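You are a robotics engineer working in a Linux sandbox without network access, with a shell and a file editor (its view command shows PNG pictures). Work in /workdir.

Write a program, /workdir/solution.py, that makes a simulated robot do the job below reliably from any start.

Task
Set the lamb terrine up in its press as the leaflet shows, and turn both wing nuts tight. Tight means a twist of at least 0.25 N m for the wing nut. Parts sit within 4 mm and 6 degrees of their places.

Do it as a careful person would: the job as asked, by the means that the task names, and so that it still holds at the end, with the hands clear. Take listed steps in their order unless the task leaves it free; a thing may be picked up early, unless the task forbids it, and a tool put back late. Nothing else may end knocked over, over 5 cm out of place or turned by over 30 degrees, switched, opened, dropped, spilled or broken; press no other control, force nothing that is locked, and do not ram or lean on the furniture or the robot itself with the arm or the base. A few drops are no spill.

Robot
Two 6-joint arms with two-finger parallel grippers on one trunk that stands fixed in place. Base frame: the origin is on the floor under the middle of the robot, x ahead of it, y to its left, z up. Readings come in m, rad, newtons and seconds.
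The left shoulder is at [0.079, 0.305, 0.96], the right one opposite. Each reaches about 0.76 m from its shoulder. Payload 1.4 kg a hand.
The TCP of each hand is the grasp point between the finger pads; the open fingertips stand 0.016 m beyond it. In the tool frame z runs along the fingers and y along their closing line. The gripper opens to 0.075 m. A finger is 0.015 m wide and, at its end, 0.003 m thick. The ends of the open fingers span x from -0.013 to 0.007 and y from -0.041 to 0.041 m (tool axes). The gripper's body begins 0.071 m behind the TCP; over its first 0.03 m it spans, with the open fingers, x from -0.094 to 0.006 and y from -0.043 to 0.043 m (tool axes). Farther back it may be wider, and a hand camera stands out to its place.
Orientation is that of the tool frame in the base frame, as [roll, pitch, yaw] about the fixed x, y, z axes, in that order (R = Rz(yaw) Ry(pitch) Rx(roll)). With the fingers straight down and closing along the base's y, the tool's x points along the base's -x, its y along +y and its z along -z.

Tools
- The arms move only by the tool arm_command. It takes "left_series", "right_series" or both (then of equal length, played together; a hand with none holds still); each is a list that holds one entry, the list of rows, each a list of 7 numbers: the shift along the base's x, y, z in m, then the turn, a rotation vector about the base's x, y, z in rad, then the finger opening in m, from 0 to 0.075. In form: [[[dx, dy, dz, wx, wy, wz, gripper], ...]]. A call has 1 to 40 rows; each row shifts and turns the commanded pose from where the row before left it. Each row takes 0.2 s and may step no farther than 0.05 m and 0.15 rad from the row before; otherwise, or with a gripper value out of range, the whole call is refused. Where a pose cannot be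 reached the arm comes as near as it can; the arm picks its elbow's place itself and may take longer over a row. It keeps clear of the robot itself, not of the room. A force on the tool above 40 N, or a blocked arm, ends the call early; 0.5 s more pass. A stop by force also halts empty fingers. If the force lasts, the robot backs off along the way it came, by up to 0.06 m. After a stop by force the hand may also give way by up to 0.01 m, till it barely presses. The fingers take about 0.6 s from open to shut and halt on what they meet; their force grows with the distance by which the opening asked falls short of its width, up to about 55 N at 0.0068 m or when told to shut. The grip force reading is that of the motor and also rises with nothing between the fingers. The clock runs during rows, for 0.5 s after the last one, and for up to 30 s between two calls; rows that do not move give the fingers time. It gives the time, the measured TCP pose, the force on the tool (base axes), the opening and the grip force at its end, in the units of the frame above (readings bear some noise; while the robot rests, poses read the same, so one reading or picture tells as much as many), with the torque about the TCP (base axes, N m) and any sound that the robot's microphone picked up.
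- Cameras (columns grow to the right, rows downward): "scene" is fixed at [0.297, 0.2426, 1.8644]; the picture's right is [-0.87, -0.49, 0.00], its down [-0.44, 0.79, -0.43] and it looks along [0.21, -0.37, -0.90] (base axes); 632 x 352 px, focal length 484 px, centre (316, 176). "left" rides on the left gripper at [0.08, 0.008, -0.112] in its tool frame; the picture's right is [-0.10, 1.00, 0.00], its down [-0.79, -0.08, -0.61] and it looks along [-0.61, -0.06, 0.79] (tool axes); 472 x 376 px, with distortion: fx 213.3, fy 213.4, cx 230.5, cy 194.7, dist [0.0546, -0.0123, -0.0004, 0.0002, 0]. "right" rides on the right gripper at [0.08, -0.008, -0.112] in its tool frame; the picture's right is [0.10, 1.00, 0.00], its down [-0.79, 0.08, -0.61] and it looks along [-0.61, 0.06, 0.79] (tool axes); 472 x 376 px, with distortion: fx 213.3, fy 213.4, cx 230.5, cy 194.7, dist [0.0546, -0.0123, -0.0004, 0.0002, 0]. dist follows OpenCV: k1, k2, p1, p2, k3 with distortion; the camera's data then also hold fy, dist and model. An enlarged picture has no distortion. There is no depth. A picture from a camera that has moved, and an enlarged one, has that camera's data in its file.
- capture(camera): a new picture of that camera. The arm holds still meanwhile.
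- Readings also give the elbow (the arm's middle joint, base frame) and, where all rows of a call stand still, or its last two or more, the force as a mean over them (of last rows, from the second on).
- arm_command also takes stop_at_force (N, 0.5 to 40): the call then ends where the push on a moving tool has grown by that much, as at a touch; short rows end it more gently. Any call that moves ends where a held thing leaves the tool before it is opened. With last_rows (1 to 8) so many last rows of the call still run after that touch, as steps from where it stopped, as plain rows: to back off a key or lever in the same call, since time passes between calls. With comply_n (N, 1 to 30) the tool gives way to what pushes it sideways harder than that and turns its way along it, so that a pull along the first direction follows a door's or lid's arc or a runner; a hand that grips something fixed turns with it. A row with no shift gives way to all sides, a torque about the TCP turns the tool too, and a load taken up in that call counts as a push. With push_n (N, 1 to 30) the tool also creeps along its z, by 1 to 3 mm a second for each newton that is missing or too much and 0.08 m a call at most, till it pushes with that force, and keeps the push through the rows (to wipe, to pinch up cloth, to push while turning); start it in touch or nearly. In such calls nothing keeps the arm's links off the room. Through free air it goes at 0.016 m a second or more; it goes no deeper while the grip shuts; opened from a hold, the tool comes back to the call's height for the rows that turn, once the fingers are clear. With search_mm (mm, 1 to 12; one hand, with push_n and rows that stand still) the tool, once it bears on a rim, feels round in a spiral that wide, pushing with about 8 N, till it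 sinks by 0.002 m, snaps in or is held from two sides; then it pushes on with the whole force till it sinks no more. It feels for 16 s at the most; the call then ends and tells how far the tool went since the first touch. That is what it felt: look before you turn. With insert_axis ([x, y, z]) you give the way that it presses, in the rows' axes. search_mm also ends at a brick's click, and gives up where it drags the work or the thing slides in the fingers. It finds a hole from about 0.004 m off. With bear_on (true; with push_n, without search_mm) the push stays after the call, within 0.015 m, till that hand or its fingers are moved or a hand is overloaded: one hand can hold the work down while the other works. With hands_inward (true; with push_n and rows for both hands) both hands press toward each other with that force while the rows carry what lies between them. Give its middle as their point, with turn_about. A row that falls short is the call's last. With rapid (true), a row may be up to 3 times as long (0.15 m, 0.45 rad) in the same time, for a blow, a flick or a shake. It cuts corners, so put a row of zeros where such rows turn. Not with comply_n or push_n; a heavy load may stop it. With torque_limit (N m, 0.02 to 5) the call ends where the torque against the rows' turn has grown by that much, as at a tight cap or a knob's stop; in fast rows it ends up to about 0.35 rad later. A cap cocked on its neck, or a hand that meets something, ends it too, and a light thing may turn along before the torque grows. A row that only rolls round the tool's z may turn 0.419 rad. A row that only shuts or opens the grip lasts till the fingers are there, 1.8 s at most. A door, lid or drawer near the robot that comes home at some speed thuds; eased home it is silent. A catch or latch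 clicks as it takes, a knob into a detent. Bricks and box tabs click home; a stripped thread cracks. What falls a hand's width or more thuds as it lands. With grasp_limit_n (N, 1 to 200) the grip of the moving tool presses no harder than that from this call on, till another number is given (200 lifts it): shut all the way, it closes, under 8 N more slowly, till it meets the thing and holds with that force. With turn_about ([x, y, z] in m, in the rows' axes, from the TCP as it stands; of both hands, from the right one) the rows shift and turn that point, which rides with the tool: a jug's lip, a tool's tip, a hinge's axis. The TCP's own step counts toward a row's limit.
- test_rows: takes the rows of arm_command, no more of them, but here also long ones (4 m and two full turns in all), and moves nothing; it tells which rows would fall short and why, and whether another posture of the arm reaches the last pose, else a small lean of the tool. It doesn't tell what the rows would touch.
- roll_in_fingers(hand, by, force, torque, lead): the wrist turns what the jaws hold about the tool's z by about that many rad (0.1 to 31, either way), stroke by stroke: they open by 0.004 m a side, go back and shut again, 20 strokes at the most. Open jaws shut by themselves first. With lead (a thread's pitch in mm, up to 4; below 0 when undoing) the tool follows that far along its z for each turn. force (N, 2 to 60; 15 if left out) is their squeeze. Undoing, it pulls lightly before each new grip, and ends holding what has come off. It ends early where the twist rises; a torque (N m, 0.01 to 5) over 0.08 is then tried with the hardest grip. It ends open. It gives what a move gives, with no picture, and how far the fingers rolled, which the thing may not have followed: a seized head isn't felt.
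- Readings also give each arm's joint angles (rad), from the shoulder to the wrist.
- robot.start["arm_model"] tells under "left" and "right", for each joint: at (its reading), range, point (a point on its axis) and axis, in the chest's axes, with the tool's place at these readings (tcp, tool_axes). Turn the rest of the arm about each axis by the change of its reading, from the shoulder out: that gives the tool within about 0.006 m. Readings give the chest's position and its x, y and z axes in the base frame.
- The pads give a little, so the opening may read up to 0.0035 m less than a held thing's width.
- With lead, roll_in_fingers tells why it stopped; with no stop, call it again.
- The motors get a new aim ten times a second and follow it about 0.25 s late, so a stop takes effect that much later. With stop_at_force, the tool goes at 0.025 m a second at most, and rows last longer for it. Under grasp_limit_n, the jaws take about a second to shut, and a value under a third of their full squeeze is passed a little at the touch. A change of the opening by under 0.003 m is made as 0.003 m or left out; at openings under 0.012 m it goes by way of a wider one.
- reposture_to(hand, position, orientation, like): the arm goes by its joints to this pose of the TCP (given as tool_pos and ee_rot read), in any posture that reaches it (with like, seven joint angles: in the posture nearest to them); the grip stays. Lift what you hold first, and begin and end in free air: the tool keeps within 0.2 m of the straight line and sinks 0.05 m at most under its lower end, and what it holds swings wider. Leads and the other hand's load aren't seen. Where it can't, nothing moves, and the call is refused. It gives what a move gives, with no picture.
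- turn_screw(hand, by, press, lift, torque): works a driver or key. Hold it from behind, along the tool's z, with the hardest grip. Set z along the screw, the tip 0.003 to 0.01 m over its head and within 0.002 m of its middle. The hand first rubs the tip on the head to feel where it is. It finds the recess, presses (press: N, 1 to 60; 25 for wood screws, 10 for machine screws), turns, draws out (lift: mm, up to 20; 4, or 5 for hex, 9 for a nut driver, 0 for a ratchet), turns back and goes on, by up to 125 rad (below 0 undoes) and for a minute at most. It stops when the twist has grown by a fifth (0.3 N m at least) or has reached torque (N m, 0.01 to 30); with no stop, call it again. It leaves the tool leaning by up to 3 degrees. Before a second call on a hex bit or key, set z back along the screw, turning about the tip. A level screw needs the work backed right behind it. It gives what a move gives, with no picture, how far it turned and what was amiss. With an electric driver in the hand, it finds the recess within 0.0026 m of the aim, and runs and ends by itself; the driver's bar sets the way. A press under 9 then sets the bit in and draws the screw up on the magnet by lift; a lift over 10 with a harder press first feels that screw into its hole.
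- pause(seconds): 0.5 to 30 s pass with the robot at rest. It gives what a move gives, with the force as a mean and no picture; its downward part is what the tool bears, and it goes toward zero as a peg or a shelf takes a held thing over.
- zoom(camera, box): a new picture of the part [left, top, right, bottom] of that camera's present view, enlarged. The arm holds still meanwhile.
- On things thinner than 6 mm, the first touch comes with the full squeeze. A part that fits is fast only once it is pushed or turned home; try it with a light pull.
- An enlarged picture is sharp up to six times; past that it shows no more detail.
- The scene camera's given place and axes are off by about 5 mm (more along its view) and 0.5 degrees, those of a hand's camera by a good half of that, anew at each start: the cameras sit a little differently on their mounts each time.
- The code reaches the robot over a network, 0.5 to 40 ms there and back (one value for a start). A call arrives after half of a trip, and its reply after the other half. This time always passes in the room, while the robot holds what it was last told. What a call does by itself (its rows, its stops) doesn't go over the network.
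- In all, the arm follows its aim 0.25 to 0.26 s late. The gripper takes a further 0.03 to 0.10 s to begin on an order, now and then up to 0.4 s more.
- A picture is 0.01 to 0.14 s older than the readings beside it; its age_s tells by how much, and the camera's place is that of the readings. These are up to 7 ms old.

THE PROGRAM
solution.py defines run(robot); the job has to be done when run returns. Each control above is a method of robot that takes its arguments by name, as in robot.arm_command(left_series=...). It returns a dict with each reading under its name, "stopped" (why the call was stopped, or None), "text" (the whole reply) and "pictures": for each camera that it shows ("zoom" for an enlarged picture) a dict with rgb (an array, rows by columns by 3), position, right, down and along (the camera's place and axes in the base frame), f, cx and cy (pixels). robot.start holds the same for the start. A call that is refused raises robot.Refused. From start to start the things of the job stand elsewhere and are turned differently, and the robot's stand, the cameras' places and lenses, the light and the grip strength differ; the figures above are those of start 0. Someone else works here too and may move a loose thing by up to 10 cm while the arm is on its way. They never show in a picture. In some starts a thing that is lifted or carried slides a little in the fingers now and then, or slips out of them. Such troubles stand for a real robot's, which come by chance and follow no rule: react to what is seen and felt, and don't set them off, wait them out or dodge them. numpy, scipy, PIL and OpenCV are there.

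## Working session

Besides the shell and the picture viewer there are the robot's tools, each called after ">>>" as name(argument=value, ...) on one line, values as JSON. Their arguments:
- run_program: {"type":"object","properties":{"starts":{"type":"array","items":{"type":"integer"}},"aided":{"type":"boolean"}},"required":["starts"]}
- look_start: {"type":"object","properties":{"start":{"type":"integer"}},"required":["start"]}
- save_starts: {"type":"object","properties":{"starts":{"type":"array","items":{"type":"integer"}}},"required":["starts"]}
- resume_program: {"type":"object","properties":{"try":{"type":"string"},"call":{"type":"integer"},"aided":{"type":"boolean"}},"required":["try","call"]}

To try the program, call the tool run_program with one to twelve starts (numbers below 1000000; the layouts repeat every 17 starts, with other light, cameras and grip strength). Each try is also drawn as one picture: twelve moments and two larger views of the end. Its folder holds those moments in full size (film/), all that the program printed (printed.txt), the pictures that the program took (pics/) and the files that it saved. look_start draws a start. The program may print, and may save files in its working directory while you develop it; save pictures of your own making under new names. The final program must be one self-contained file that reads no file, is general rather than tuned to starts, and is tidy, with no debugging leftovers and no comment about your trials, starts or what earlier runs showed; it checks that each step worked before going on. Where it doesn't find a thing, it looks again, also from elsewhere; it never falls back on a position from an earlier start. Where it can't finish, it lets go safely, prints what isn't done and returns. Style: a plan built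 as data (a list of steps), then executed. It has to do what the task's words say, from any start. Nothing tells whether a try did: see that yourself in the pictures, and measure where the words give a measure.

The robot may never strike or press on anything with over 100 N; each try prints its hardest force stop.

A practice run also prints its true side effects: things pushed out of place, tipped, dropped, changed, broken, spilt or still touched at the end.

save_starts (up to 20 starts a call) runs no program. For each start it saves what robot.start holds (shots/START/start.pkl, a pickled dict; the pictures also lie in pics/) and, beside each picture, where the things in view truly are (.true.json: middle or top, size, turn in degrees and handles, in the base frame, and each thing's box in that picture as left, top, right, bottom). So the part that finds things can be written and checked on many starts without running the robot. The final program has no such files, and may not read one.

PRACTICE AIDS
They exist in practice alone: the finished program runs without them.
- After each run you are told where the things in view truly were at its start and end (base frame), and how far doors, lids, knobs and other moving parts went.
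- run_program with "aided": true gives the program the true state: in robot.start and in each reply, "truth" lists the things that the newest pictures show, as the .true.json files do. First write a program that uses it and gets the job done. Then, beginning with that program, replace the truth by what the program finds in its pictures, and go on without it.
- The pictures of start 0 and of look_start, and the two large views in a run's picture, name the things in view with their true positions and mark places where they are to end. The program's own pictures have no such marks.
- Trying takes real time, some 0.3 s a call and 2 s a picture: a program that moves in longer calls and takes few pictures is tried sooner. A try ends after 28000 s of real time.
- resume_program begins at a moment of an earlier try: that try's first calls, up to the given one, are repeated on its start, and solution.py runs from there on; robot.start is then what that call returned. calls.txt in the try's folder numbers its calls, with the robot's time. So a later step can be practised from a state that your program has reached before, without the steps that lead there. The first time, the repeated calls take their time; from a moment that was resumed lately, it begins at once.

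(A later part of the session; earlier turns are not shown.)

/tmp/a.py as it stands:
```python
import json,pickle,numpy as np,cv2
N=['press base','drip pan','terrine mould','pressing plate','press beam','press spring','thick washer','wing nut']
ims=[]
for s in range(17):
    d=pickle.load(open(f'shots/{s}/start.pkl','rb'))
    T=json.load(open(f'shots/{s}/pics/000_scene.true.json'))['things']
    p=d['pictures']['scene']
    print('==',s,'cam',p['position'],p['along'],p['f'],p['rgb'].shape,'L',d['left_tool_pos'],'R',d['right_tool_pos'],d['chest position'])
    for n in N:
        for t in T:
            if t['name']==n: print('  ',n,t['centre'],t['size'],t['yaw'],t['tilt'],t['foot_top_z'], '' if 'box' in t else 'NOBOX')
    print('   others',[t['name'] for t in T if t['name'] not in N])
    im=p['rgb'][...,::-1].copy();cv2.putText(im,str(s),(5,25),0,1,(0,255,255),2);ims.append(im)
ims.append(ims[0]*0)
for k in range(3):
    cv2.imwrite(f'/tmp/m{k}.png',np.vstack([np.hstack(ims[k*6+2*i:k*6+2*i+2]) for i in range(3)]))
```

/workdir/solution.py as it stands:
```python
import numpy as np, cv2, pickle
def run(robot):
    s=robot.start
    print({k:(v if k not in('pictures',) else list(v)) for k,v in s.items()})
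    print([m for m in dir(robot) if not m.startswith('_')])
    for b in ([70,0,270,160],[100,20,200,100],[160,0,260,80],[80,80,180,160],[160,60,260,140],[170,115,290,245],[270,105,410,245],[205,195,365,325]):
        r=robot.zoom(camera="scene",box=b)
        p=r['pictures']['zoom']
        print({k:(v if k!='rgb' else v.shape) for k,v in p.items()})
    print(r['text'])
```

```bash
mkdir -p /workdir/dev; cd /workdir
cat > dev/kin.py <<'E'
import numpy as np
from scipy.spatial.transform import Rotation as Rot
def rotv(v): return Rot.from_rotvec(v).as_matrix()
def logr(R): return Rot.from_matrix(R).as_rotvec()
class Kin:
    def __init__(s,m,chest):
        k=[0,1,3,4,5,6]
        s.q0=np.array(m['at'])[k]; s.lim=np.array(m['range'])[k]
        s.P=np.array(m['point'])[k]+chest; A=np.array(m['axis'])[k]; s.A=A/np.linalg.norm(A,axis=1)[:,None]
        s.p0=np.array(m['tcp'])+chest; s.R0=Rot.from_matrix(np.array(m['tool_axes']).T).as_matrix()
    def fk(s,q,full=False):
        R=np.eye(3);t=np.zeros(3);Ps=[];As=[]
        for i in range(6):
            Ps.append(R@s.P[i]+t);As.append(R@s.A[i])
            Ri=rotv(s.A[i]*(q[i]-s.q0[i])); t=t+R@(s.P[i]-Ri@s.P[i]); R=R@Ri
        p=R@s.p0+t;R=R@s.R0
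        return (p,R,np.array(Ps),np.array(As)) if full else (p,R)
    def ik(s,p,R,q):
        q=np.array(q,float)
        for it in range(60):
            p1,R1,Ps,As=s.fk(q,True)
            e=np.r_[p-p1,0.2*logr(R@R1.T)]
            if np.linalg.norm(e)<1e-5:break
            J=np.vstack([np.cross(As,p1-Ps).T,0.2*As.T])
            d=J.T@np.linalg.solve(J@J.T+1e-5*np.eye(6),e)
            d*=min(1,0.4/np.abs(d).max()); q=np.clip(q+d,s.lim[:,0],s.lim[:,1])
        return q,np.linalg.norm(e)
def tool(yaw,tilt,roll=0):
    D=np.diag([-1.,1,-1])
    return rotv([0,0,yaw])@rotv([0,-tilt,0])@D@rotv([0,0,roll])
E
cat > /tmp/b.py <<'E'
import sys;sys.path.insert(0,'/workdir/dev')
from kin import *
import pickle
np.set_printoptions(precision=4,suppress=True,linewidth=150)
d=pickle.load(open('/workdir/shots/0/start.pkl','rb'))
print(d.keys())
for h in('left','right'):
    K=Kin(d['arm_model'][h],np.array([0,0,.96]))
    p,R,Ps,As=K.fk(np.array([0,0,np.pi/2,np.pi/2,np.pi/2,0]),True);print(p,R,Ps,As,sep='\n')
for z in(0.75,0.8,0.9,0.95):
  for roll in(0,90):
    out=[]
    for tilt in(0,10,20,30,45,60,75,90):
        q=K.q0.copy();q[0]=0;q[5]=0;best=0;lo=None
        for r in np.arange(0.2,0.8,0.005):
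            q1,e=K.ik(np.array([0.06+r,-0.3,z]),tool(0,np.radians(tilt),np.radians(roll)),q)
            if e<1e-3:
                best=r;q=q1
                if lo is None:lo=r
        out.append(f'{tilt}:{lo or 0:.2f}-{best:.3f}')
    print(z,roll,out)
E
python3 /tmp/b.py
```

```text
dict_keys(['stopped', 'text', 't', 'left_tool_pos', 'left_ee_rot', 'left_wrist_force', 'left_moment', 'left_finger_gap', 'left_grip_force', 'left_joint angles', 'left_elbow', 'right_tool_pos', 'right_ee_rot', 'right_wrist_force', 'right_moment', 'right_finger_gap', 'right_grip_force', 'right_joint angles', 'right_elbow', 'chest position', 'chest axes', 'pictures', 'arm_model'])
[0.281  0.3001 1.0437]
[[-1.     -0.0001  0.0001]
 [-0.0001  1.      0.0001]
 [-0.0001  0.0001 -1.    ]]
[[0.06   0.3    0.9191]
 [0.08   0.3    0.96  ]
 [0.08   0.3    1.224 ]
 [0.3249 0.3    1.284 ]
 [0.3645 0.3    1.2099]
 [0.325  0.3    1.1747]]
[[ 0.      0.     -1.    ]
 [-0.0001  1.      0.    ]
 [-0.0001  1.      0.    ]
 [-0.0001  1.     -0.    ]
 [ 1.      0.0001  0.    ]
 [-0.0001 -0.0001  1.    ]]
[ 0.281  -0.3     1.0436]
[[-1.      0.0001 -0.0001]
 [ 0.0001  1.      0.    ]
 [ 0.0001  0.     -1.    ]]
[[ 0.06   -0.3     0.9191]
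 [ 0.08   -0.3     0.96  ]
 [ 0.0801 -0.3     1.224 ]
 [ 0.325  -0.3     1.284 ]
 [ 0.3645 -0.3     1.2099]
 [ 0.325  -0.3     1.1747]]
[[ 0.      0.      1.    ]
 [ 0.0001  1.      0.    ]
 [ 0.0001  1.     -0.    ]
 [ 0.0001  1.      0.    ]
 [-1.      0.      0.0002]
 [-0.0001  0.     -1.    ]]
0.75 0 ['0:0.20-0.490', '10:0.20-0.530', '20:0.20-0.575', '30:0.20-0.615', '45:0.25-0.675', '60:0.33-0.720', '75:0.47-0.745', '90:0.59-0.750']
0.75 90 ['0:0.20-0.530', '10:0.20-0.575', '20:0.20-0.615', '30:0.22-0.655', '45:0.26-0.700', '60:0.38-0.735', '75:0.50-0.745', '90:0.59-0.730']
0.8 0 ['0:0.20-0.485', '10:0.20-0.525', '20:0.20-0.570', '30:0.20-0.610', '45:0.24-0.670', '60:0.30-0.720', '75:0.42-0.750', '90:0.56-0.760']
0.8 90 ['0:0.20-0.525', '10:0.20-0.570', '20:0.20-0.610', '30:0.20-0.650', '45:0.27-0.705', '60:0.33-0.740', '75:0.47-0.755', '90:0.58-0.750']
0.9 0 ['0:0.20-0.450', '10:0.20-0.500', '20:0.20-0.545', '30:0.20-0.590', '45:0.20-0.655', '60:0.20-0.710', '75:0.32-0.755', '90:0.47-0.775']
0.9 90 ['0:0.20-0.495', '10:0.20-0.545', '20:0.20-0.590', '30:0.20-0.630', '45:0.20-0.690', '60:0.28-0.735', '75:0.34-0.765', '90:0.52-0.770']
0.95 0 ['0:0.20-0.415', '10:0.20-0.475', '20:0.20-0.520', '30:0.20-0.570', '45:0.20-0.635', '60:0.20-0.700', '75:0.22-0.745', '90:0.34-0.775']
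0.95 90 ['0:0.20-0.455', '10:0.20-0.520', '20:0.20-0.570', '30:0.20-0.615', '45:0.20-0.675', '60:0.20-0.730', '75:0.32-0.760', '90:0.45-0.775']
```

```bash
cd /workdir; cat > dev/x0.py <<'E'
import time
np.set_printoptions(precision=4,suppress=True,linewidth=170)
class Arm:
    def __init__(s,robot,h):
        s.r=robot;s.h=h;s.read(robot.start);s.cp=s.p.copy();s.cR=s.R.copy();s.g=0.075
        s.K=Kin(robot.start['arm_model'][h],np.array([0,0,.96]))
    def read(s,d):
        s.d=d;h=s.h
        s.p=np.array(d[h+'_tool_pos']);s.R=Rot.from_euler('xyz',d[h+'_ee_rot']).as_matrix()
        s.f=np.array(d[h+'_wrist_force']);s.m=np.array(d[h+'_moment']);s.gap=d[h+'_finger_gap'];s.gf=d[h+'_grip_force']
        s.q=np.array(d[h+'_joint angles'])[[0,1,3,4,5,6]]
    def go(s,p=None,R=None,g=None,v=0.03,w=0.12,hold=0,**kw):
        p=s.cp if p is None else np.array(p,float);R=s.cR if R is None else R
        if g is not None:s.g=g
        dp=p-s.cp;dw=logr(R@s.cR.T)
        n=int(max(1,np.ceil(np.linalg.norm(dp)/v),np.ceil(np.linalg.norm(dw)/w)))
        rows=[[*map(float,dp/n),*map(float,dw/n),s.g]]*n+[[0,0,0,0,0,0,s.g]]*hold
        t=time.time()
        d=s.r.arm_command(**{s.h+'_series':[rows]},**kw);s.read(d);s.cp=p;s.cR=R
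        print(f"{s.h[0]} t={d['t']:.1f} rt={time.time()-t:.1f} cmd",p,'err',(s.p-p)*1000,np.degrees(logr(s.R@R.T)).round(2),'F',s.f,'M',s.m,'gap',s.gap,s.gf,d['stopped'],list(d.get('pictures',{})))
        return d
E
cat > dev/e1.py <<'E'
def run(robot):
    R=Arm(robot,'right');L=Arm(robot,'left')
    d=L.go([0.25,0.42,1.0],tool(0,0))
    print(d['text'],d.keys())
    d=R.go([0.45,-0.25,1.0],tool(0.1,0.5))
    for i in range(3): R.go(hold=2)
    for i in range(6): R.go(R.cp+[0.001,0,0])
    for i in range(6): R.go(R.cp+[0,0.001,0])
    for i in range(6): R.go(R.cp+[0,0,0.001])
    for i in range(6): R.go(R.cp+[0,0,-0.001])
    t=time.time();d=robot.capture(camera='right');print(time.time()-t,d['text'],d.keys())
    d=R.go([0.55,-0.25,1.0],tool(0.1,1.2))
    d=robot.capture(camera='right')
    d=R.go([0.36,-0.2,0.85],tool(0.1,0.0))
    d=robot.capture(camera='right')
    t=time.time();d=robot.zoom(camera='right',box=[160,100,320,220]);print(time.time()-t,d['text'],{k:(v if k!='rgb' else v.shape) for k,v in d['pictures']['zoom'].items()})
    d=R.go([0.25,-0.45,1.0],tool(0,0.0))
    d=robot.capture(camera='scene')
    for b in ([400,0,520,67],[480,0,600,67],[370,50,490,117],[480,60,600,127],[340,90,480,168]):
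        robot.zoom(camera='scene',box=b)
    print(robot.test_rows(right_series=[[[0.5,0,0,0,0,0,0.07]]])['text'])
E
cat dev/kin.py dev/x0.py dev/e1.py > solution.py
```

```text
(no output)
```

>>> run_program(starts=[5], aided=true)

```text
start 5: the program ran to its end; ended at 34 s after 43 calls; force stops 0; side effects: none; picture: runs/003_start5/film.png
truly, at the start (base frame, m): press base middle [0.568, -0.168, 0.816], turned -90.0 degrees; drip pan middle [0.416, 0.165, 0.748], turned -89.0 degrees; terrine mould middle [0.278, 0.162, 0.77], turned 88.0 degrees; pressing plate middle [0.362, 0.022, 0.758], turned 1.0 degrees; press beam middle [0.448, -0.177, 0.748], turned -90.0 degrees; press spring middle [0.39, -0.058, 0.755], turned 63.0 degrees; thick washer middle [0.38, -0.212, 0.749], turned 90.0 degrees; press spring middle [0.504, -0.009, 0.745], turned -79.0 degrees; thick washer middle [0.38, -0.272, 0.749], turned 90.0 degrees; wing nut middle [0.277, -0.027, 0.74], turned 21.0 degrees; wing nut middle [0.267, -0.287, 0.739], turned -18.0 degrees; mould board middle [0.361, 0.124, 0.735], turned -89.0 degrees; press parts board middle [0.38, -0.177, 0.743], turned -90.0 degrees; tea towel middle [0.388, -0.479, 0.759], its own corners [[0.537, -0.434, 0.737], [0.4, -0.457, 0.737], [0.268, -0.553, 0.748], [0.359, -0.492, 0.788]], 19% lying open; wooden tray middle [0.41, -0.455, 0.747], turned -90.0 degrees; mixing wheel middle [0.292, 0.325, 0.754], turned 90.0 degrees
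truly, at the end (base frame, m): press base middle [0.568, -0.168, 0.816], turned -90.0 degrees; drip pan middle [0.416, 0.165, 0.748], turned -89.0 degrees; terrine mould middle [0.278, 0.162, 0.77], turned 88.0 degrees; pressing plate middle [0.362, 0.022, 0.758], turned 1.0 degrees; press beam middle [0.448, -0.177, 0.748], turned -90.0 degrees; press spring middle [0.39, -0.058, 0.755], turned 63.0 degrees; thick washer middle [0.38, -0.212, 0.749], turned 90.0 degrees; press spring middle [0.504, -0.009, 0.745], turned -79.0 degrees; thick washer middle [0.38, -0.272, 0.749], turned 90.0 degrees; wing nut middle [0.277, -0.027, 0.74], turned 21.0 degrees; wing nut middle [0.267, -0.287, 0.739], turned -18.0 degrees; spout cap middle [0.292, 0.41, 0.748], turned 90.0 degrees; shaker lid middle [0.377, 0.418, 0.766], turned 90.0 degrees; mixing wheel middle [0.292, 0.325, 0.754], turned 90.0 degrees; tea towel middle [0.388, -0.479, 0.759], its own corners [[0.537, -0.434, 0.737], [0.4, -0.457, 0.737], [0.268, -0.553, 0.748], [0.359, -0.492, 0.788]], 19% lying open; drying board middle [0.337, 0.37, 0.739], turned -90.0 degrees
[-3.6 -0.4 -2.3] M [ 0.02 -0.02  0.04] gap 0.0749 0.0 None []
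r t=20.0 rt=0.7 cmd [ 0.456 -0.244  1.003] err [0.2 0.1 0. ] [ 0.34 -0.02  0.16] F [-2.8 -0.4 -1.6] M [ 0.03 -0.04  0.01] gap 0.0749 0.1 None []
r t=20.8 rt=0.6 cmd [ 0.456 -0.244  1.004] err [-0.5  0.3 -0.9] [0.32 0.09 0.16] F [-4.8 -0.9 -4. ] M [ 0.01 -0.06 -0.01] gap 0.0749 0.0 None []
r t=21.5 rt=0.6 cmd [ 0.456 -0.244  1.005] err [-0.5  0.  -1.1] [0.32 0.09 0.16] F [-0.1 -0.1 -1.4] M [0.03 0.   0.01] gap 0.0749 0.1 None []
r t=22.2 rt=0.9 cmd [ 0.456 -0.244  1.006] err [ 0.3  0.3 -0.8] [ 0.4  -0.13  0.19] F [-1.6 -0.6 -0.7] M [0.01 0.02 0.03] gap 0.0749 0.0 None []
r t=23.0 rt=0.8 cmd [ 0.456 -0.244  1.005] err [0.4 0.2 0.3] [ 0.4  -0.13  0.19] F [ 0.3 -0.2  0.7] M [0.02 0.03 0.  ] gap 0.0749 0.1 None []
r t=23.7 rt=0.8 cmd [ 0.456 -0.244  1.004] err [0.5 0.2 1.3] [ 0.4  -0.13  0.19] F [ 0.5 -0.1  1.6] M [-0.01  0.04  0.01] gap 0.0749 0.0 None []
r t=24.4 rt=0.8 cmd [ 0.456 -0.244  1.003] err [0.7 0.2 1.8] [ 0.4  -0.13  0.19] F [1.2 0.3 1.1] M [-0.01  0.04  0.04] gap 0.0749 0.0 None []
r t=25.2 rt=0.8 cmd [ 0.456 -0.244  1.002] err [0.3 0.2 1.7] [ 0.34 -0.02  0.16] F [ 0.1 -0.6  0.5] M [-0.02  0.03  0.02] gap 0.0749 0.0 None []
r t=25.9 rt=0.8 cmd [ 0.456 -0.244  1.001] err [0.1 0.1 0.9] [0.32 0.09 0.16] F [ 1.4 -0.1  0.7] M [-0.01  0.07  0.02] gap 0.0749 0.0 None []
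r t=26.7 rt=0.8 cmd [ 0.456 -0.244  1.   ] err [-0.1  0.3  0.8] [0.32 0.09 0.16] F [-0.1 -1.1  1.3] M [ 0.01  0.03 -0.01] gap 0.0749 0.1 None []
0.592637300491333 taken dict_keys(['stopped', 'text', 'taken', 'truth', 'pictures'])
r t=28.4 rt=1.5 cmd [ 0.55 -0.25  1.  ] err [0.2 1.6 4. ] [ 0.16 -0.44  0.05] F [1.  0.5 3.3] M [-0.01  0.11 -0.02] gap 0.0749 0.0 None []
r t=31.0 rt=2.9 cmd [ 0.36 -0.2   0.85] err [ 0.1 -1.9  0.9] [-0.07 -0.18  0.03] F [-5.6 -2.  -0.8] M [-0.01 -0.03  0.05] gap 0.0749 0.1 None []
0.3908109664916992 2.98 times; it has an f, cx and cy of its own {'position': array([ 0.2811, -0.2184,  0.9624]), 'right': array([-0.1989,  0.98  , -0.003 ]), 'down': array([0.7717, 0.1585, 0.616 ]), 'along': array([ 0.6041,  0.1203, -0.7878]), 'f': 634.6, 'cx': 208.2, 'cy': 289.9, 'age_s': 0.039, 'rgb': (376, 472, 3)}
r t=33.8 rt=3.2 cmd [ 0.25 -0.45  1.  ] err [-0.4  2.2 -2.3] [-0.38 -0.12  0.21] F [-2.   0.7 -1.7] M [-0.04  0.01 -0.06] gap 0.0749 0.2 None []
right hand would fall short: row 1 (row 1: joint 4 at its end (1 is at the shoulder); short by 0.36 m and 0.0 rad; no clear posture reaches the last pose from here)
```

```bash
cd /workdir; cat runs/002*/printed.txt; ls runs/002*/pics
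```

```text
cat: 'runs/002*/printed.txt': No such file or directory
ls: cannot access 'runs/002*/pics': No such file or directory
```

```bash
cd /workdir; head -42 runs/003*/printed.txt | cut -c1-200; ls runs/003*/pics | grep png; python3 -c "
import cv2,glob,numpy as np
f=sorted(glob.glob('runs/003*/pics/0[1-9]*_right.png'))+sorted(glob.glob('runs/003*/pics/*_zoom.png'))[:1]
I=[cv2.imread(x) for x in f];print(f)
cv2.imwrite('/tmp/v.png',np.vstack([np.hstack(I[:2]),np.hstack(I[2:4])]))
f=sorted(glob.glob('runs/003*/pics/*_zoom.png'))[1:]
I=[cv2.imread(x) for x in f];I.append(I[0]*0)
cv2.imwrite('/tmp/v2.png',np.vstack([np.hstack(I[:2]),np.hstack(I[2:4]),np.hstack(I[4:6])]))
"
```

```text
l t=3.6 rt=2.8 cmd [0.25 0.42 1.  ] err [ 0.4  2.5 -0.3] [ 0.44  0.11 -0.09] F [-2.1 -1.6 -2.3] M [ 0.1  -0.02  0.06] gap 0.0749 0.1 None []
t: 3.6
left_tool_pos: [0.2504, 0.4225, 0.9997]
left_ee_rot: [3.134, -0.002, 3.14]
left_wrist_force: [-2.1, -1.6, -2.3]
left_moment: [0.1, -0.02, 0.06]
left_finger_gap: 0.0749
left_grip_force: 0.1
left_joint angles: [-0.476, -0.03, 0.0, 1.777, 1.393, 1.578, -0.478]
left_elbow: [0.071, 0.305, 1.2241]
right_tool_pos: [0.2711, -0.2863, 0.9574]
right_ee_rot: [3.136, 0.003, 3.142]
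right_wrist_force: [0.0, 0.2, 0.1]
right_moment: [0.06, 0.02, 0.03]
right_finger_gap: 0.0749
right_grip_force: 0.1
right_joint angles: [0.051, -0.061, 0.0, 1.976, 1.223, 1.566, 0.051]
right_elbow: [0.064, -0.3002, 1.2231]
left joints allow a turn about the tool's z of: [1.571, -2.793]
chest position: [-0.0, 0.0001, 0.9599]
chest axes: [[1.0, 0.0, 0.0], [0.0, 1.0, 0.0], [0.0, 0.0, 1.0]] dict_keys(['stopped', 'text', 't', 'left_tool_pos', 'left_ee_rot', 'left_wrist_force', 'left_moment', 'left_finger_gap', 'left_grip_forc
r t=5.5 rt=2.0 cmd [ 0.45 -0.25  1.  ] err [-1.8 -1.3 -0.5] [ 0.25  0.37 -0.27] F [-6.  -1.  -2.5] M [ 0.03  0.07 -0.04] gap 0.0749 0.0 None []
r t=6.6 rt=1.3 cmd [ 0.45 -0.25  1.  ] err [-1.9 -0.8 -0.4] [ 0.26  0.26 -0.16] F [-2.3 -0.7 -1.1] M [ 0.    0.03 -0.01] gap 0.0749 0.0 None []
r t=7.8 rt=1.2 cmd [ 0.45 -0.25  1.  ] err [-1.9 -0.7 -0.5] [ 0.26  0.26 -0.16] F [-1.8 -0.9 -0.6] M [ 0.    0.   -0.08] gap 0.0749 0.1 None []
r t=8.9 rt=1.2 cmd [ 0.45 -0.25  1.  ] err [-1.8 -0.7 -0.4] [ 0.26  0.26 -0.16] F [-1.8  0.4 -0.5] M [-0.03  0.01 -0.01] gap 0.0749 0.1 None []
r t=9.7 rt=0.8 cmd [ 0.451 -0.25   1.   ] err [-2.6 -0.7 -0.9] [ 0.25  0.37 -0.16] F [-2.6  0.3 -0.7] M [-0.02  0.02 -0.03] gap 0.0749 0.1 None []
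r t=10.4 rt=0.8 cmd [ 0.452 -0.25   1.   ] err [-1.1 -1.1 -0.6] [ 0.16  0.25 -0.21] F [-5.8 -0.9 -2.9] M [ 0.02 -0.01 -0.05] gap 0.0749 0.0 None []
r t=11.1 rt=0.8 cmd [ 0.453 -0.25   1.   ] err [-1.2 -0.6 -0.5] [ 0.16  0.19 -0.21] F [-1.9 -0.5 -0.6] M [ 0.01  0.02 -0.04] gap 0.0749 0.1 None []
r t=11.9 rt=0.9 cmd [ 0.454 -0.25   1.   ] err [-1.2 -1.  -1. ] [ 0.16  0.19 -0.15] F [-1.9 -0.4 -0.2] M [-0.02  0.01 -0.05] gap 0.0749 0.0 None []
r t=12.6 rt=0.8 cmd [ 0.455 -0.25   1.   ] err [-0.5 -0.5  0.4] [ 0.19 -0.04 -0.15] F [-1.8  0.  -1.2] M [ 0.03 -0.02 -0.06] gap 0.0749 0.1 None []
r t=13.4 rt=0.5 cmd [ 0.456 -0.25   1.   ] err [-0.4 -0.3  0.7] [ 0.19 -0.04 -0.15] F [-1.7  0.4 -1.8] M [-0.01  0.02  0.  ] gap 0.0749 0.0 None []
r t=14.1 rt=0.5 cmd [ 0.456 -0.249  1.   ] err [-0.4 -0.9  0.8] [ 0.19 -0.04 -0.04] F [-1.8 -0.9 -1.8] M [ 0.   -0.04  0.02] gap 0.0749 0.0 None []
r t=14.8 rt=0.6 cmd [ 0.456 -0.248  1.   ] err [ 0.2 -0.7  0.6] [ 0.2  -0.15  0.08] F [-1.3 -0.6 -0.8] M [-0.01 -0.03 -0.01] gap 0.0749 0.1 None []
r t=15.6 rt=0.5 cmd [ 0.456 -0.247  1.   ] err [ 0.3 -0.3  1. ] [ 0.2  -0.15  0.08] F [ 0.  -0.2  1. ] M [ 0.02 -0.01  0.02] gap 0.0749 0.1 None []
r t=16.3 rt=0.5 cmd [ 0.456 -0.246  1.   ] err [-0.3  0.   1. ] [ 0.3  -0.14  0.25] F [-2.  -0.3 -0.9] M [ 0.   -0.01  0.01] gap 0.0749 0.0 None []
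r t=17.1 rt=0.6 cmd [ 0.456 -0.245  1.   ] err [-0.3 -0.3  1. ] [ 0.3  -0.14  0.25] F [-1.8 -0.5  0. ] M [0.   0.   0.02] gap 0.0749 0.0 None []
r t=17.8 rt=0.5 cmd [ 0.456 -0.244  1.   ] err [-0.4 -0.1  0.8] [ 0.4  -0.13  0.19] F [-2.  -1.7 -0.1] M [-0.02  0.04  0.05] gap 0.0749 0.2 None []
r t=18.5 rt=0.7 cmd [ 0.456 -0.244  1.001] err [-0.1 -0.2  0.1] [ 0.4  -0.13  0.19] F [-3.2 -0.1 -0.9] M [-0.01 -0.05  0.03] gap 0.0749 0.1 None []
r t=19.3 rt=0.8 cmd [ 0.456 -0.244  1.002] err [0.3 0.1 1. ] [ 0.34 -0.02  0.16] F [-3.6 -0.4 -2.3] M [ 0.02 -0.02  0.04] gap 0.0749 0.0 None []
r t=20.0 rt=0.7 cmd [ 0.456 -0.244  1.003] err [0.2 0.1 0. ] [ 0.34 -0.02  0.16] F [-2.8 -0.4 -1.6] M [ 0.03 -0.04  0.01] gap 0.0749 0.1 None []
r t=20.8 rt=0.6 cmd [ 0.456 -0.244  1.004] err [-0.5  0.3 -0.9] [0.32 0.09 0.16] F [-4.8 -0.9 -4. ] M [ 0.01 -0.06 -0.01] gap 0.0749 0.0 None []
r t=21.5 rt=0.6 cmd [ 0.456 -0.244  1.005] err [-0.5  0.  -1.1] [0.32 0.09 0.16] F [-0.1 -0.1 -1.4] M [0.03 0.   0.01] gap 0.0749 0.1 None []
000_left.png
000_right.png
000_scene.png
035_right.png
037_right.png
039_right.png
040_zoom.png
043_scene.png
044_zoom.png
045_zoom.png
046_zoom.png
047_zoom.png
048_zoom.png
['runs/003_start5/pics/035_right.png', 'runs/003_start5/pics/037_right.png', 'runs/003_start5/pics/039_right.png', 'runs/003_start5/pics/040_zoom.png']
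```

View /tmp/v.png

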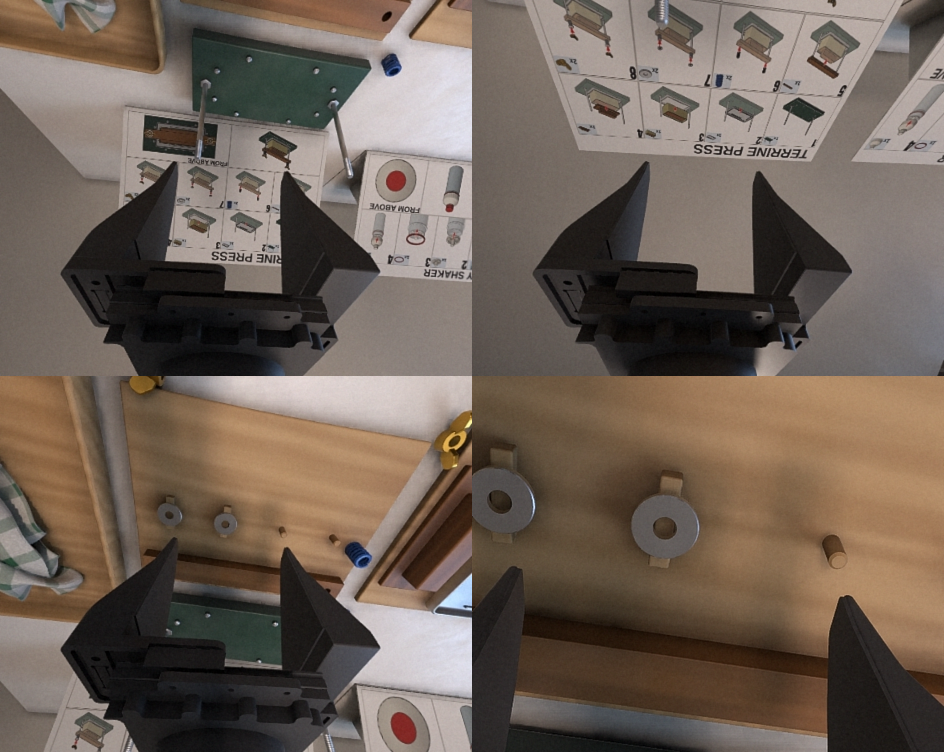

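View /tmp/v2.png

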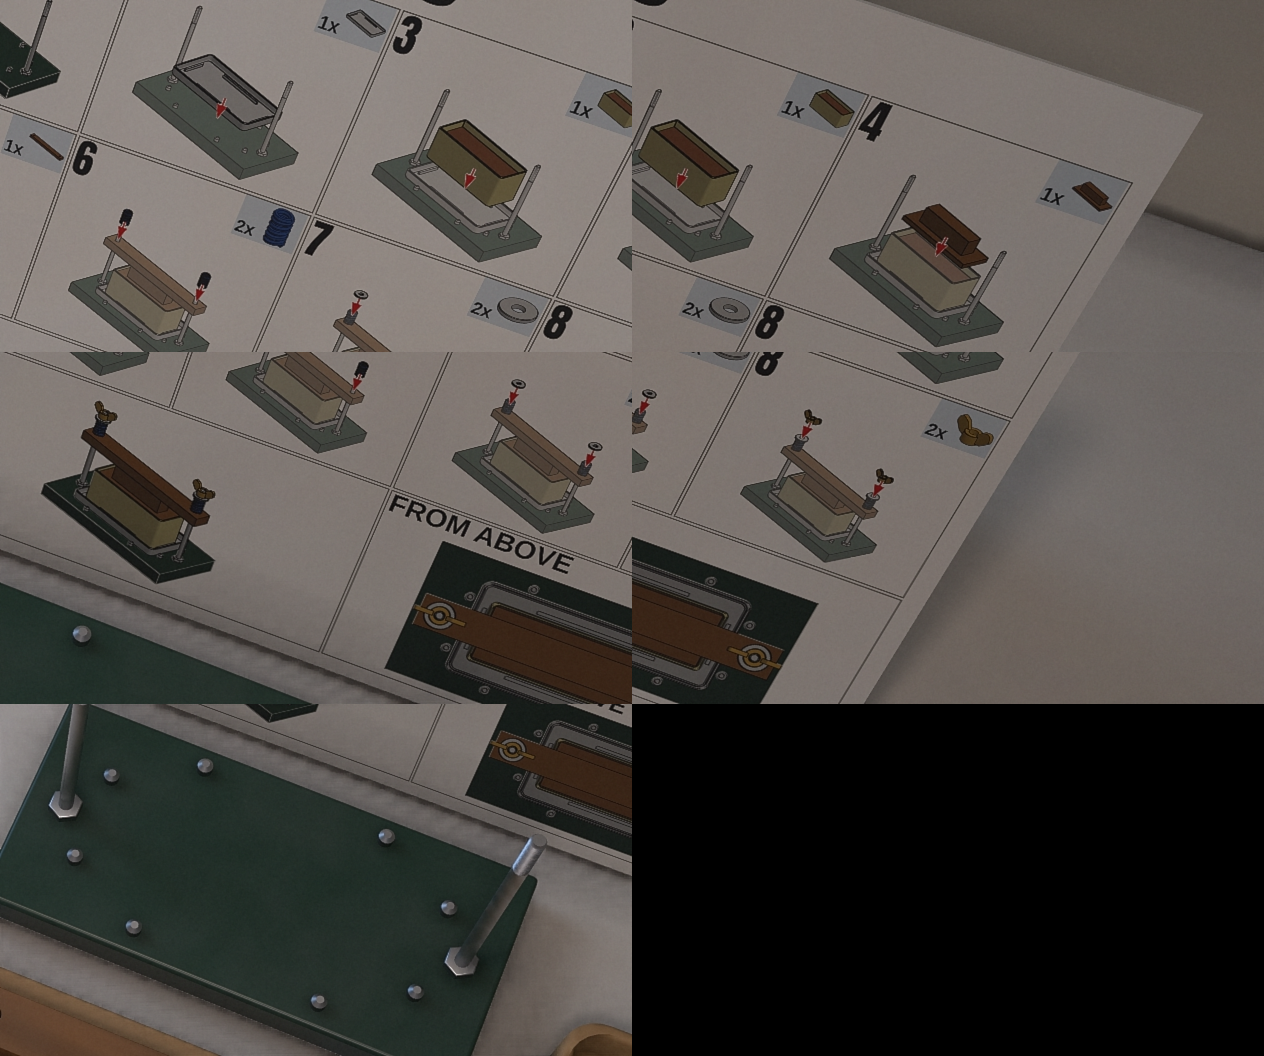

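```bash
cd /workdir; cat > dev/e2.py <<'E'
def truth(d,name):
    return [t for t in d['truth'] if t['name']==name]
def run(robot):
    R=Arm(robot,'right');L=Arm(robot,'left')
    b=truth(robot.start,'press base')[0];a=np.radians(b['yaw']);u=np.array([np.cos(a),np.sin(a),0]);u*=np.sign(u[1])
    c=np.array(b['centre']);c[2]=0.80
    P={'right':c-0.11*u,'left':c+0.11*u}
    for A in (R,L):
        p=P[A.h];sy=0.3 if A.h=='left' else -0.3
        yaw=np.arctan2(p[1]-sy,p[0]-0.06)*0.7;T=tool(yaw,1.0);A.T=T
        A.go(p-0.07*T[:,2]+[0,0,0.12],T)
        robot.capture(camera=A.h)
        A.go(p-0.05*T[:,2])
        robot.capture(camera=A.h)
        A.go(p+0.003*T[:,2],v=0.015)
        robot.capture(camera=A.h)
        A.go(g=0.0,hold=3)
        robot.capture(camera=A.h)
    def both(dp,n,hold=3):
        rows=[[*[x/n for x in dp],0,0,0,0]]*n+[[0]*7]*hold
        d=robot.arm_command(left_series=[rows],right_series=[rows])
        for A in(R,L):
            A.read(d);A.cp=A.cp+dp;print(A.h,(A.p-A.cp)*1000,A.f,A.m,A.gap,d['stopped'])
        print(truth(robot.capture(camera='scene'),'press base'))
    both([0,0,0.01],3);both([0,0,0.01],3);both([0,0,0.02],3);both([0,0,-0.005],3)
    both([0,-0.08,0],8)
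    both([0,0,-0.035],6)
    for A in (R,L):
        A.go(g=0.06,hold=3)
        A.go(A.cp-0.07*A.T[:,2])
    robot.capture(camera='scene')
E
cat dev/kin.py dev/x0.py dev/e2.py > solution.py
```

```text
(no output)
```

>>> run_program(starts=[12], aided=true)

```text
start 12: the program ran to its end; ended at 32 s after 33 calls; force stops 0; side effects: none; picture: runs/004_start12/film.png
truly, at the start (base frame, m): press base middle [0.582, 0.051, 0.816], turned 94.0 degrees; drip pan middle [0.42, 0.215, 0.748], turned -90.0 degrees; terrine mould middle [0.305, 0.22, 0.77], turned -90.0 degrees; pressing plate middle [0.365, 0.073, 0.758], turned 0.0 degrees; press beam middle [0.433, -0.125, 0.748], turned -90.0 degrees; press spring middle [0.422, 0.023, 0.745], turned 95.0 degrees; thick washer middle [0.365, -0.16, 0.749], turned 90.0 degrees; press spring middle [0.367, -0.016, 0.755], turned -99.0 degrees; thick washer middle [0.365, -0.22, 0.749], turned 90.0 degrees; wing nut middle [0.293, -0.1, 0.748], turned 151.0 degrees; wing nut middle [0.309, -0.243, 0.748], turned 124.0 degrees; spout cap middle [0.292, 0.46, 0.748], turned 90.0 degrees; shaker lid middle [0.377, 0.468, 0.766], turned 90.0 degrees; mixing wheel middle [0.292, 0.375, 0.754], turned 90.0 degrees; press parts board middle [0.365, -0.125, 0.743], turned -90.0 degrees; drying board middle [0.337, 0.42, 0.739], turned -90.0 degrees
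truly, at the end (base frame, m): press base middle [0.571, -0.007, 0.816], turned 91.0 degrees; drip pan middle [0.42, 0.215, 0.748], turned -90.0 degrees; terrine mould middle [0.305, 0.22, 0.77], turned -90.0 degrees; pressing plate middle [0.365, 0.073, 0.758], turned 0.0 degrees; press beam middle [0.433, -0.125, 0.748], turned -90.0 degrees; press spring middle [0.422, 0.023, 0.745], turned 95.0 degrees; thick washer middle [0.365, -0.16, 0.749], turned 90.0 degrees; press spring middle [0.367, -0.016, 0.755], turned -99.0 degrees; thick washer middle [0.365, -0.22, 0.749], turned 90.0 degrees; wing nut middle [0.293, -0.1, 0.748], turned 151.0 degrees; wing nut middle [0.309, -0.243, 0.748], turned 124.0 degrees; press parts board middle [0.365, -0.125, 0.743], turned -90.0 degrees; mould board middle [0.365, 0.175, 0.735], turned -90.0 degrees; terrine press leaflet middle [0.798, -0.092, 0.863], turned -84.0 degrees; shaker beaker middle [0.48, 0.37, 0.796], turned -90.0 degrees; wooden tray middle [0.41, -0.405, 0.747], turned -90.0 degrees
3 -0.12  0.01] gap 0.0074 51.1 None []
right [-0.8855  1.188  -6.4791] [ 2.2  1.4 -3.8] [ 0.12 -0.17 -0.05] 0.0074 None
left [-1.5081  0.8326 -9.1791] [ 1.7  0.6 -3.8] [-0.25 -0.39  0.11] 0.0074 None
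[{'name': 'press base', 'centre': [0.582, 0.051, 0.816], 'size': [0.26, 0.125, 0.172], 'yaw': 94.0, 'tilt': 0, 'foot_top_z': [0.73, 0.902]}]
right [ -4.2855   1.188  -16.0791] [ 2.3  1.5 -5.2] [ 0.11 -0.19  0.01] 0.0074 None
left [ -5.6081   0.6326 -18.2791] [ 2.9 -1.4 -6.8] [-0.2  -0.33  0.09] 0.0074 None
[{'name': 'press base', 'centre': [0.578, 0.051, 0.816], 'size': [0.26, 0.125, 0.172], 'yaw': 94.0, 'tilt': 0, 'foot_top_z': [0.73, 0.902]}]
right [-13.3855   0.388  -33.7791] [ 1.5  1.5 -8.6] [ 0.48 -0.8   0.03] 0.0074 None
left [-17.4081   1.0326 -34.8791] [ 4.6 -1.7 -7.6] [-0.36 -0.04  0.05] 0.0074 None
[{'name': 'press base', 'centre': [0.568, 0.05, 0.818], 'size': [0.26, 0.125, 0.172], 'yaw': 94.0, 'tilt': 2, 'foot_top_z': [0.73, 0.905]}]
right [-13.3855   0.288  -28.9791] [ 3.   2.5 -7.5] [ 0.33 -0.51 -0.02] 0.0074 None
left [-17.4081   0.8326 -30.0791] [ 0.6 -0.8 -6.3] [-0.33 -0.08  0.05] 0.0074 None
[{'name': 'press base', 'centre': [0.568, 0.05, 0.818], 'size': [0.26, 0.125, 0.172], 'yaw': 94.0, 'tilt': 2, 'foot_top_z': [0.73, 0.905]}]
right [-19.0855  22.188  -28.7791] [ 3.8  5.5 -7. ] [ 0.05 -0.75  0.01] 0.0074 None
left [-19.0081  24.2326 -31.9791] [-1.4  3.6 -0.6] [-0.75  0.36 -0.02] 0.0078 None
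[{'name': 'press base', 'centre': [0.563, -0.004, 0.816], 'size': [0.26, 0.125, 0.172], 'yaw': 94.0, 'tilt': 0, 'foot_top_z': [0.73, 0.902]}]
right [-16.5855  19.588    3.0209] [-10.1   0.5   8.5] [-0.27  0.08 -0.05] 0.0074 None
left [-3.7081 20.7326  0.0209] [-9.3  7.9  6.9] [-0.66  0.11  0.  ] 0.0076 None
[{'name': 'press base', 'centre': [0.571, -0.007, 0.816], 'size': [0.26, 0.125, 0.172], 'yaw': 91.0, 'tilt': 0, 'foot_top_z': [0.73, 0.902]}]
r t=28.3 rt=2.0 cmd [ 0.5921 -0.138   0.7984] err [-3.8855  3.288   5.5209] [0.85 0.14 1.01] F [-7.4 -2.7  3.2] M [ 0.29 -0.45  0.14] gap 0.0604 0.1 None []
r t=29.4 rt=1.3 cmd [ 0.5358 -0.1553  0.8362] err [-0.6993  2.1497 -4.2003] [0.23 0.37 0.3 ] F [ 4.3  1.4 -2.4] M [0.03 0.03 0.04] gap 0.0604 0.1 None []
l t=31.1 rt=1.2 cmd [0.5768 0.0803 0.7984] err [1.9919 1.8326 2.6209] [ 0.01 -0.23  0.56] F [-0.3 -0.3  0.1] M [0.02 0.04 0.02] gap 0.0602 0.0 None []
l t=32.3 rt=0.8 cmd [0.5189 0.0911 0.8362] err [ 3.4886 -0.0085 -1.0003] [-0.02 -0.35 -0.24] F [ 3.5 -1.9 -2.1] M [-0.02 -0.02 -0.07] gap 0.0602 0.0 None []
```

```bash
cd /workdir; cat > dev/mont.py <<'E'
import sys,cv2,glob,numpy as np,os
def mont(files,out,cols=3,w=None):
    I=[]
    for f in files:
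        im=cv2.imread(f)
        if w: im=cv2.resize(im,(w,int(im.shape[0]*w/im.shape[1])),interpolation=cv2.INTER_AREA)
        cv2.putText(im,os.path.basename(f)[:-4],(3,14),0,0.5,(0,255,255),1);I.append(im)
    H=max(i.shape[0] for i in I);W=max(i.shape[1] for i in I);r=-(-len(I)//cols)
    M=np.zeros((r*H,cols*W,3),np.uint8)
    for k,i in enumerate(I):M[k//cols*H:k//cols*H+i.shape[0],k%cols*W:k%cols*W+i.shape[1]]=i
    cv2.imwrite(out,M)
if __name__=='__main__':
    mont(sys.argv[3:],'/tmp/v.png',int(sys.argv[1]),int(sys.argv[2]) or None)
E
D=$(ls -d runs/*|tail -1); echo $D; cut -c1-220 $D/printed.txt; python3 dev/mont.py 4 354 $(ls $D/pics/*_right.png $D/pics/*_left.png| grep -v 000_)
```

```text
runs/004_start12
r t=2.4 rt=1.5 cmd [ 0.5334 -0.0761  0.9578] err [-0.5871 -1.6063  4.6788] [ 0.17 -0.37  0.16] F [0.4 1.5 2.8] M [-0.04  0.11 -0.03] gap 0.075 0.1 None []
r t=3.9 rt=1.1 cmd [ 0.5495 -0.0711  0.827 ] err [0.7312 0.3333 3.9849] [ 0.16 -0.37 -0.19] F [-0.3  0.4  1.8] M [-0.1   0.1  -0.02] gap 0.075 0.0 None []
r t=5.2 rt=0.9 cmd [ 0.5921 -0.058   0.7984] err [-1.6855  1.288   2.3209] [ 0.22 -0.35 -0.2 ] F [-5.8 -3.5  1.7] M [ 0.06 -0.04 -0.02] gap 0.075 0.1 None []
r t=6.9 rt=1.7 cmd [ 0.5921 -0.058   0.7984] err [-0.9855  1.088   2.5209] [ 0.1  -0.15  0.04] F [-0.1 -0.4  1.2] M [ 0.01  0.1  -0.01] gap 0.0074 51.3 None []
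l t=9.8 rt=3.4 cmd [0.5164 0.1716 0.9578] err [0.7699 1.2269 2.5788] [ 0.12  0.21 -0.07] F [-4.   3.1  0.1] M [ 0.07  0.13 -0.07] gap 0.075 0.1 None []
l t=11.4 rt=1.7 cmd [0.533  0.1685 0.827 ] err [ 1.828  -0.5757  2.7849] [-0.03 -0.11 -0.05] F [-0.9 -0.7  2. ] M [0.04 0.17 0.  ] gap 0.075 0.1 None []
l t=12.7 rt=1.5 cmd [0.5768 0.1603 0.7984] err [-1.7081 -0.2674  0.6209] [0.03 0.11 0.05] F [-4.3  0.8  2.2] M [0.05 0.08 0.04] gap 0.075 0.0 None []
l t=14.6 rt=2.5 cmd [0.5768 0.1603 0.7984] err [-1.1081  0.9326  0.3209] [-0.76  0.24  0.97] F [-2.8  1.3  1.1] M [-0.33 -0.12  0.01] gap 0.0074 51.1 None []
right [-0.8855  1.188  -6.4791] [ 2.2  1.4 -3.8] [ 0.12 -0.17 -0.05] 0.0074 None
left [-1.5081  0.8326 -9.1791] [ 1.7  0.6 -3.8] [-0.25 -0.39  0.11] 0.0074 None
[{'name': 'press base', 'centre': [0.582, 0.051, 0.816], 'size': [0.26, 0.125, 0.172], 'yaw': 94.0, 'tilt': 0, 'foot_top_z': [0.73, 0.902]}]
right [ -4.2855   1.188  -16.0791] [ 2.3  1.5 -5.2] [ 0.11 -0.19  0.01] 0.0074 None
left [ -5.6081   0.6326 -18.2791] [ 2.9 -1.4 -6.8] [-0.2  -0.33  0.09] 0.0074 None
[{'name': 'press base', 'centre': [0.578, 0.051, 0.816], 'size': [0.26, 0.125, 0.172], 'yaw': 94.0, 'tilt': 0, 'foot_top_z': [0.73, 0.902]}]
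right [-13.3855   0.388  -33.7791] [ 1.5  1.5 -8.6] [ 0.48 -0.8   0.03] 0.0074 None
left [-17.4081   1.0326 -34.8791] [ 4.6 -1.7 -7.6] [-0.36 -0.04  0.05] 0.0074 None
[{'name': 'press base', 'centre': [0.568, 0.05, 0.818], 'size': [0.26, 0.125, 0.172], 'yaw': 94.0, 'tilt': 2, 'foot_top_z': [0.73, 0.905]}]
right [-13.3855   0.288  -28.9791] [ 3.   2.5 -7.5] [ 0.33 -0.51 -0.02] 0.0074 None
left [-17.4081   0.8326 -30.0791] [ 0.6 -0.8 -6.3] [-0.33 -0.08  0.05] 0.0074 None
[{'name': 'press base', 'centre': [0.568, 0.05, 0.818], 'size': [0.26, 0.125, 0.172], 'yaw': 94.0, 'tilt': 2, 'foot_top_z': [0.73, 0.905]}]
right [-19.0855  22.188  -28.7791] [ 3.8  5.5 -7. ] [ 0.05 -0.75  0.01] 0.0074 None
left [-19.0081  24.2326 -31.9791] [-1.4  3.6 -0.6] [-0.75  0.36 -0.02] 0.0078 None
[{'name': 'press base', 'centre': [0.563, -0.004, 0.816], 'size': [0.26, 0.125, 0.172], 'yaw': 94.0, 'tilt': 0, 'foot_top_z': [0.73, 0.902]}]
right [-16.5855  19.588    3.0209] [-10.1   0.5   8.5] [-0.27  0.08 -0.05] 0.0074 None
left [-3.7081 20.7326  0.0209] [-9.3  7.9  6.9] [-0.66  0.11  0.  ] 0.0076 None
[{'name': 'press base', 'centre': [0.571, -0.007, 0.816], 'size': [0.26, 0.125, 0.172], 'yaw': 91.0, 'tilt': 0, 'foot_top_z': [0.73, 0.902]}]
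r t=28.3 rt=2.0 cmd [ 0.5921 -0.138   0.7984] err [-3.8855  3.288   5.5209] [0.85 0.14 1.01] F [-7.4 -2.7  3.2] M [ 0.29 -0.45  0.14] gap 0.0604 0.1 None []
r t=29.4 rt=1.3 cmd [ 0.5358 -0.1553  0.8362] err [-0.6993  2.1497 -4.2003] [0.23 0.37 0.3 ] F [ 4.3  1.4 -2.4] M [0.03 0.03 0.04] gap 0.0604 0.1 None []
l t=31.1 rt=1.2 cmd [0.5768 0.0803 0.7984] err [1.9919 1.8326 2.6209] [ 0.01 -0.23  0.56] F [-0.3 -0.3  0.1] M [0.02 0.04 0.02] gap 0.0602 0.0 None []
l t=32.3 rt=0.8 cmd [0.5189 0.0911 0.8362] err [ 3.4886 -0.0085 -1.0003] [-0.02 -0.35 -0.24] F [ 3.5 -1.9 -2.1] M [-0.02 -0.02 -0.07] gap 0.0602 0.0 None []
```

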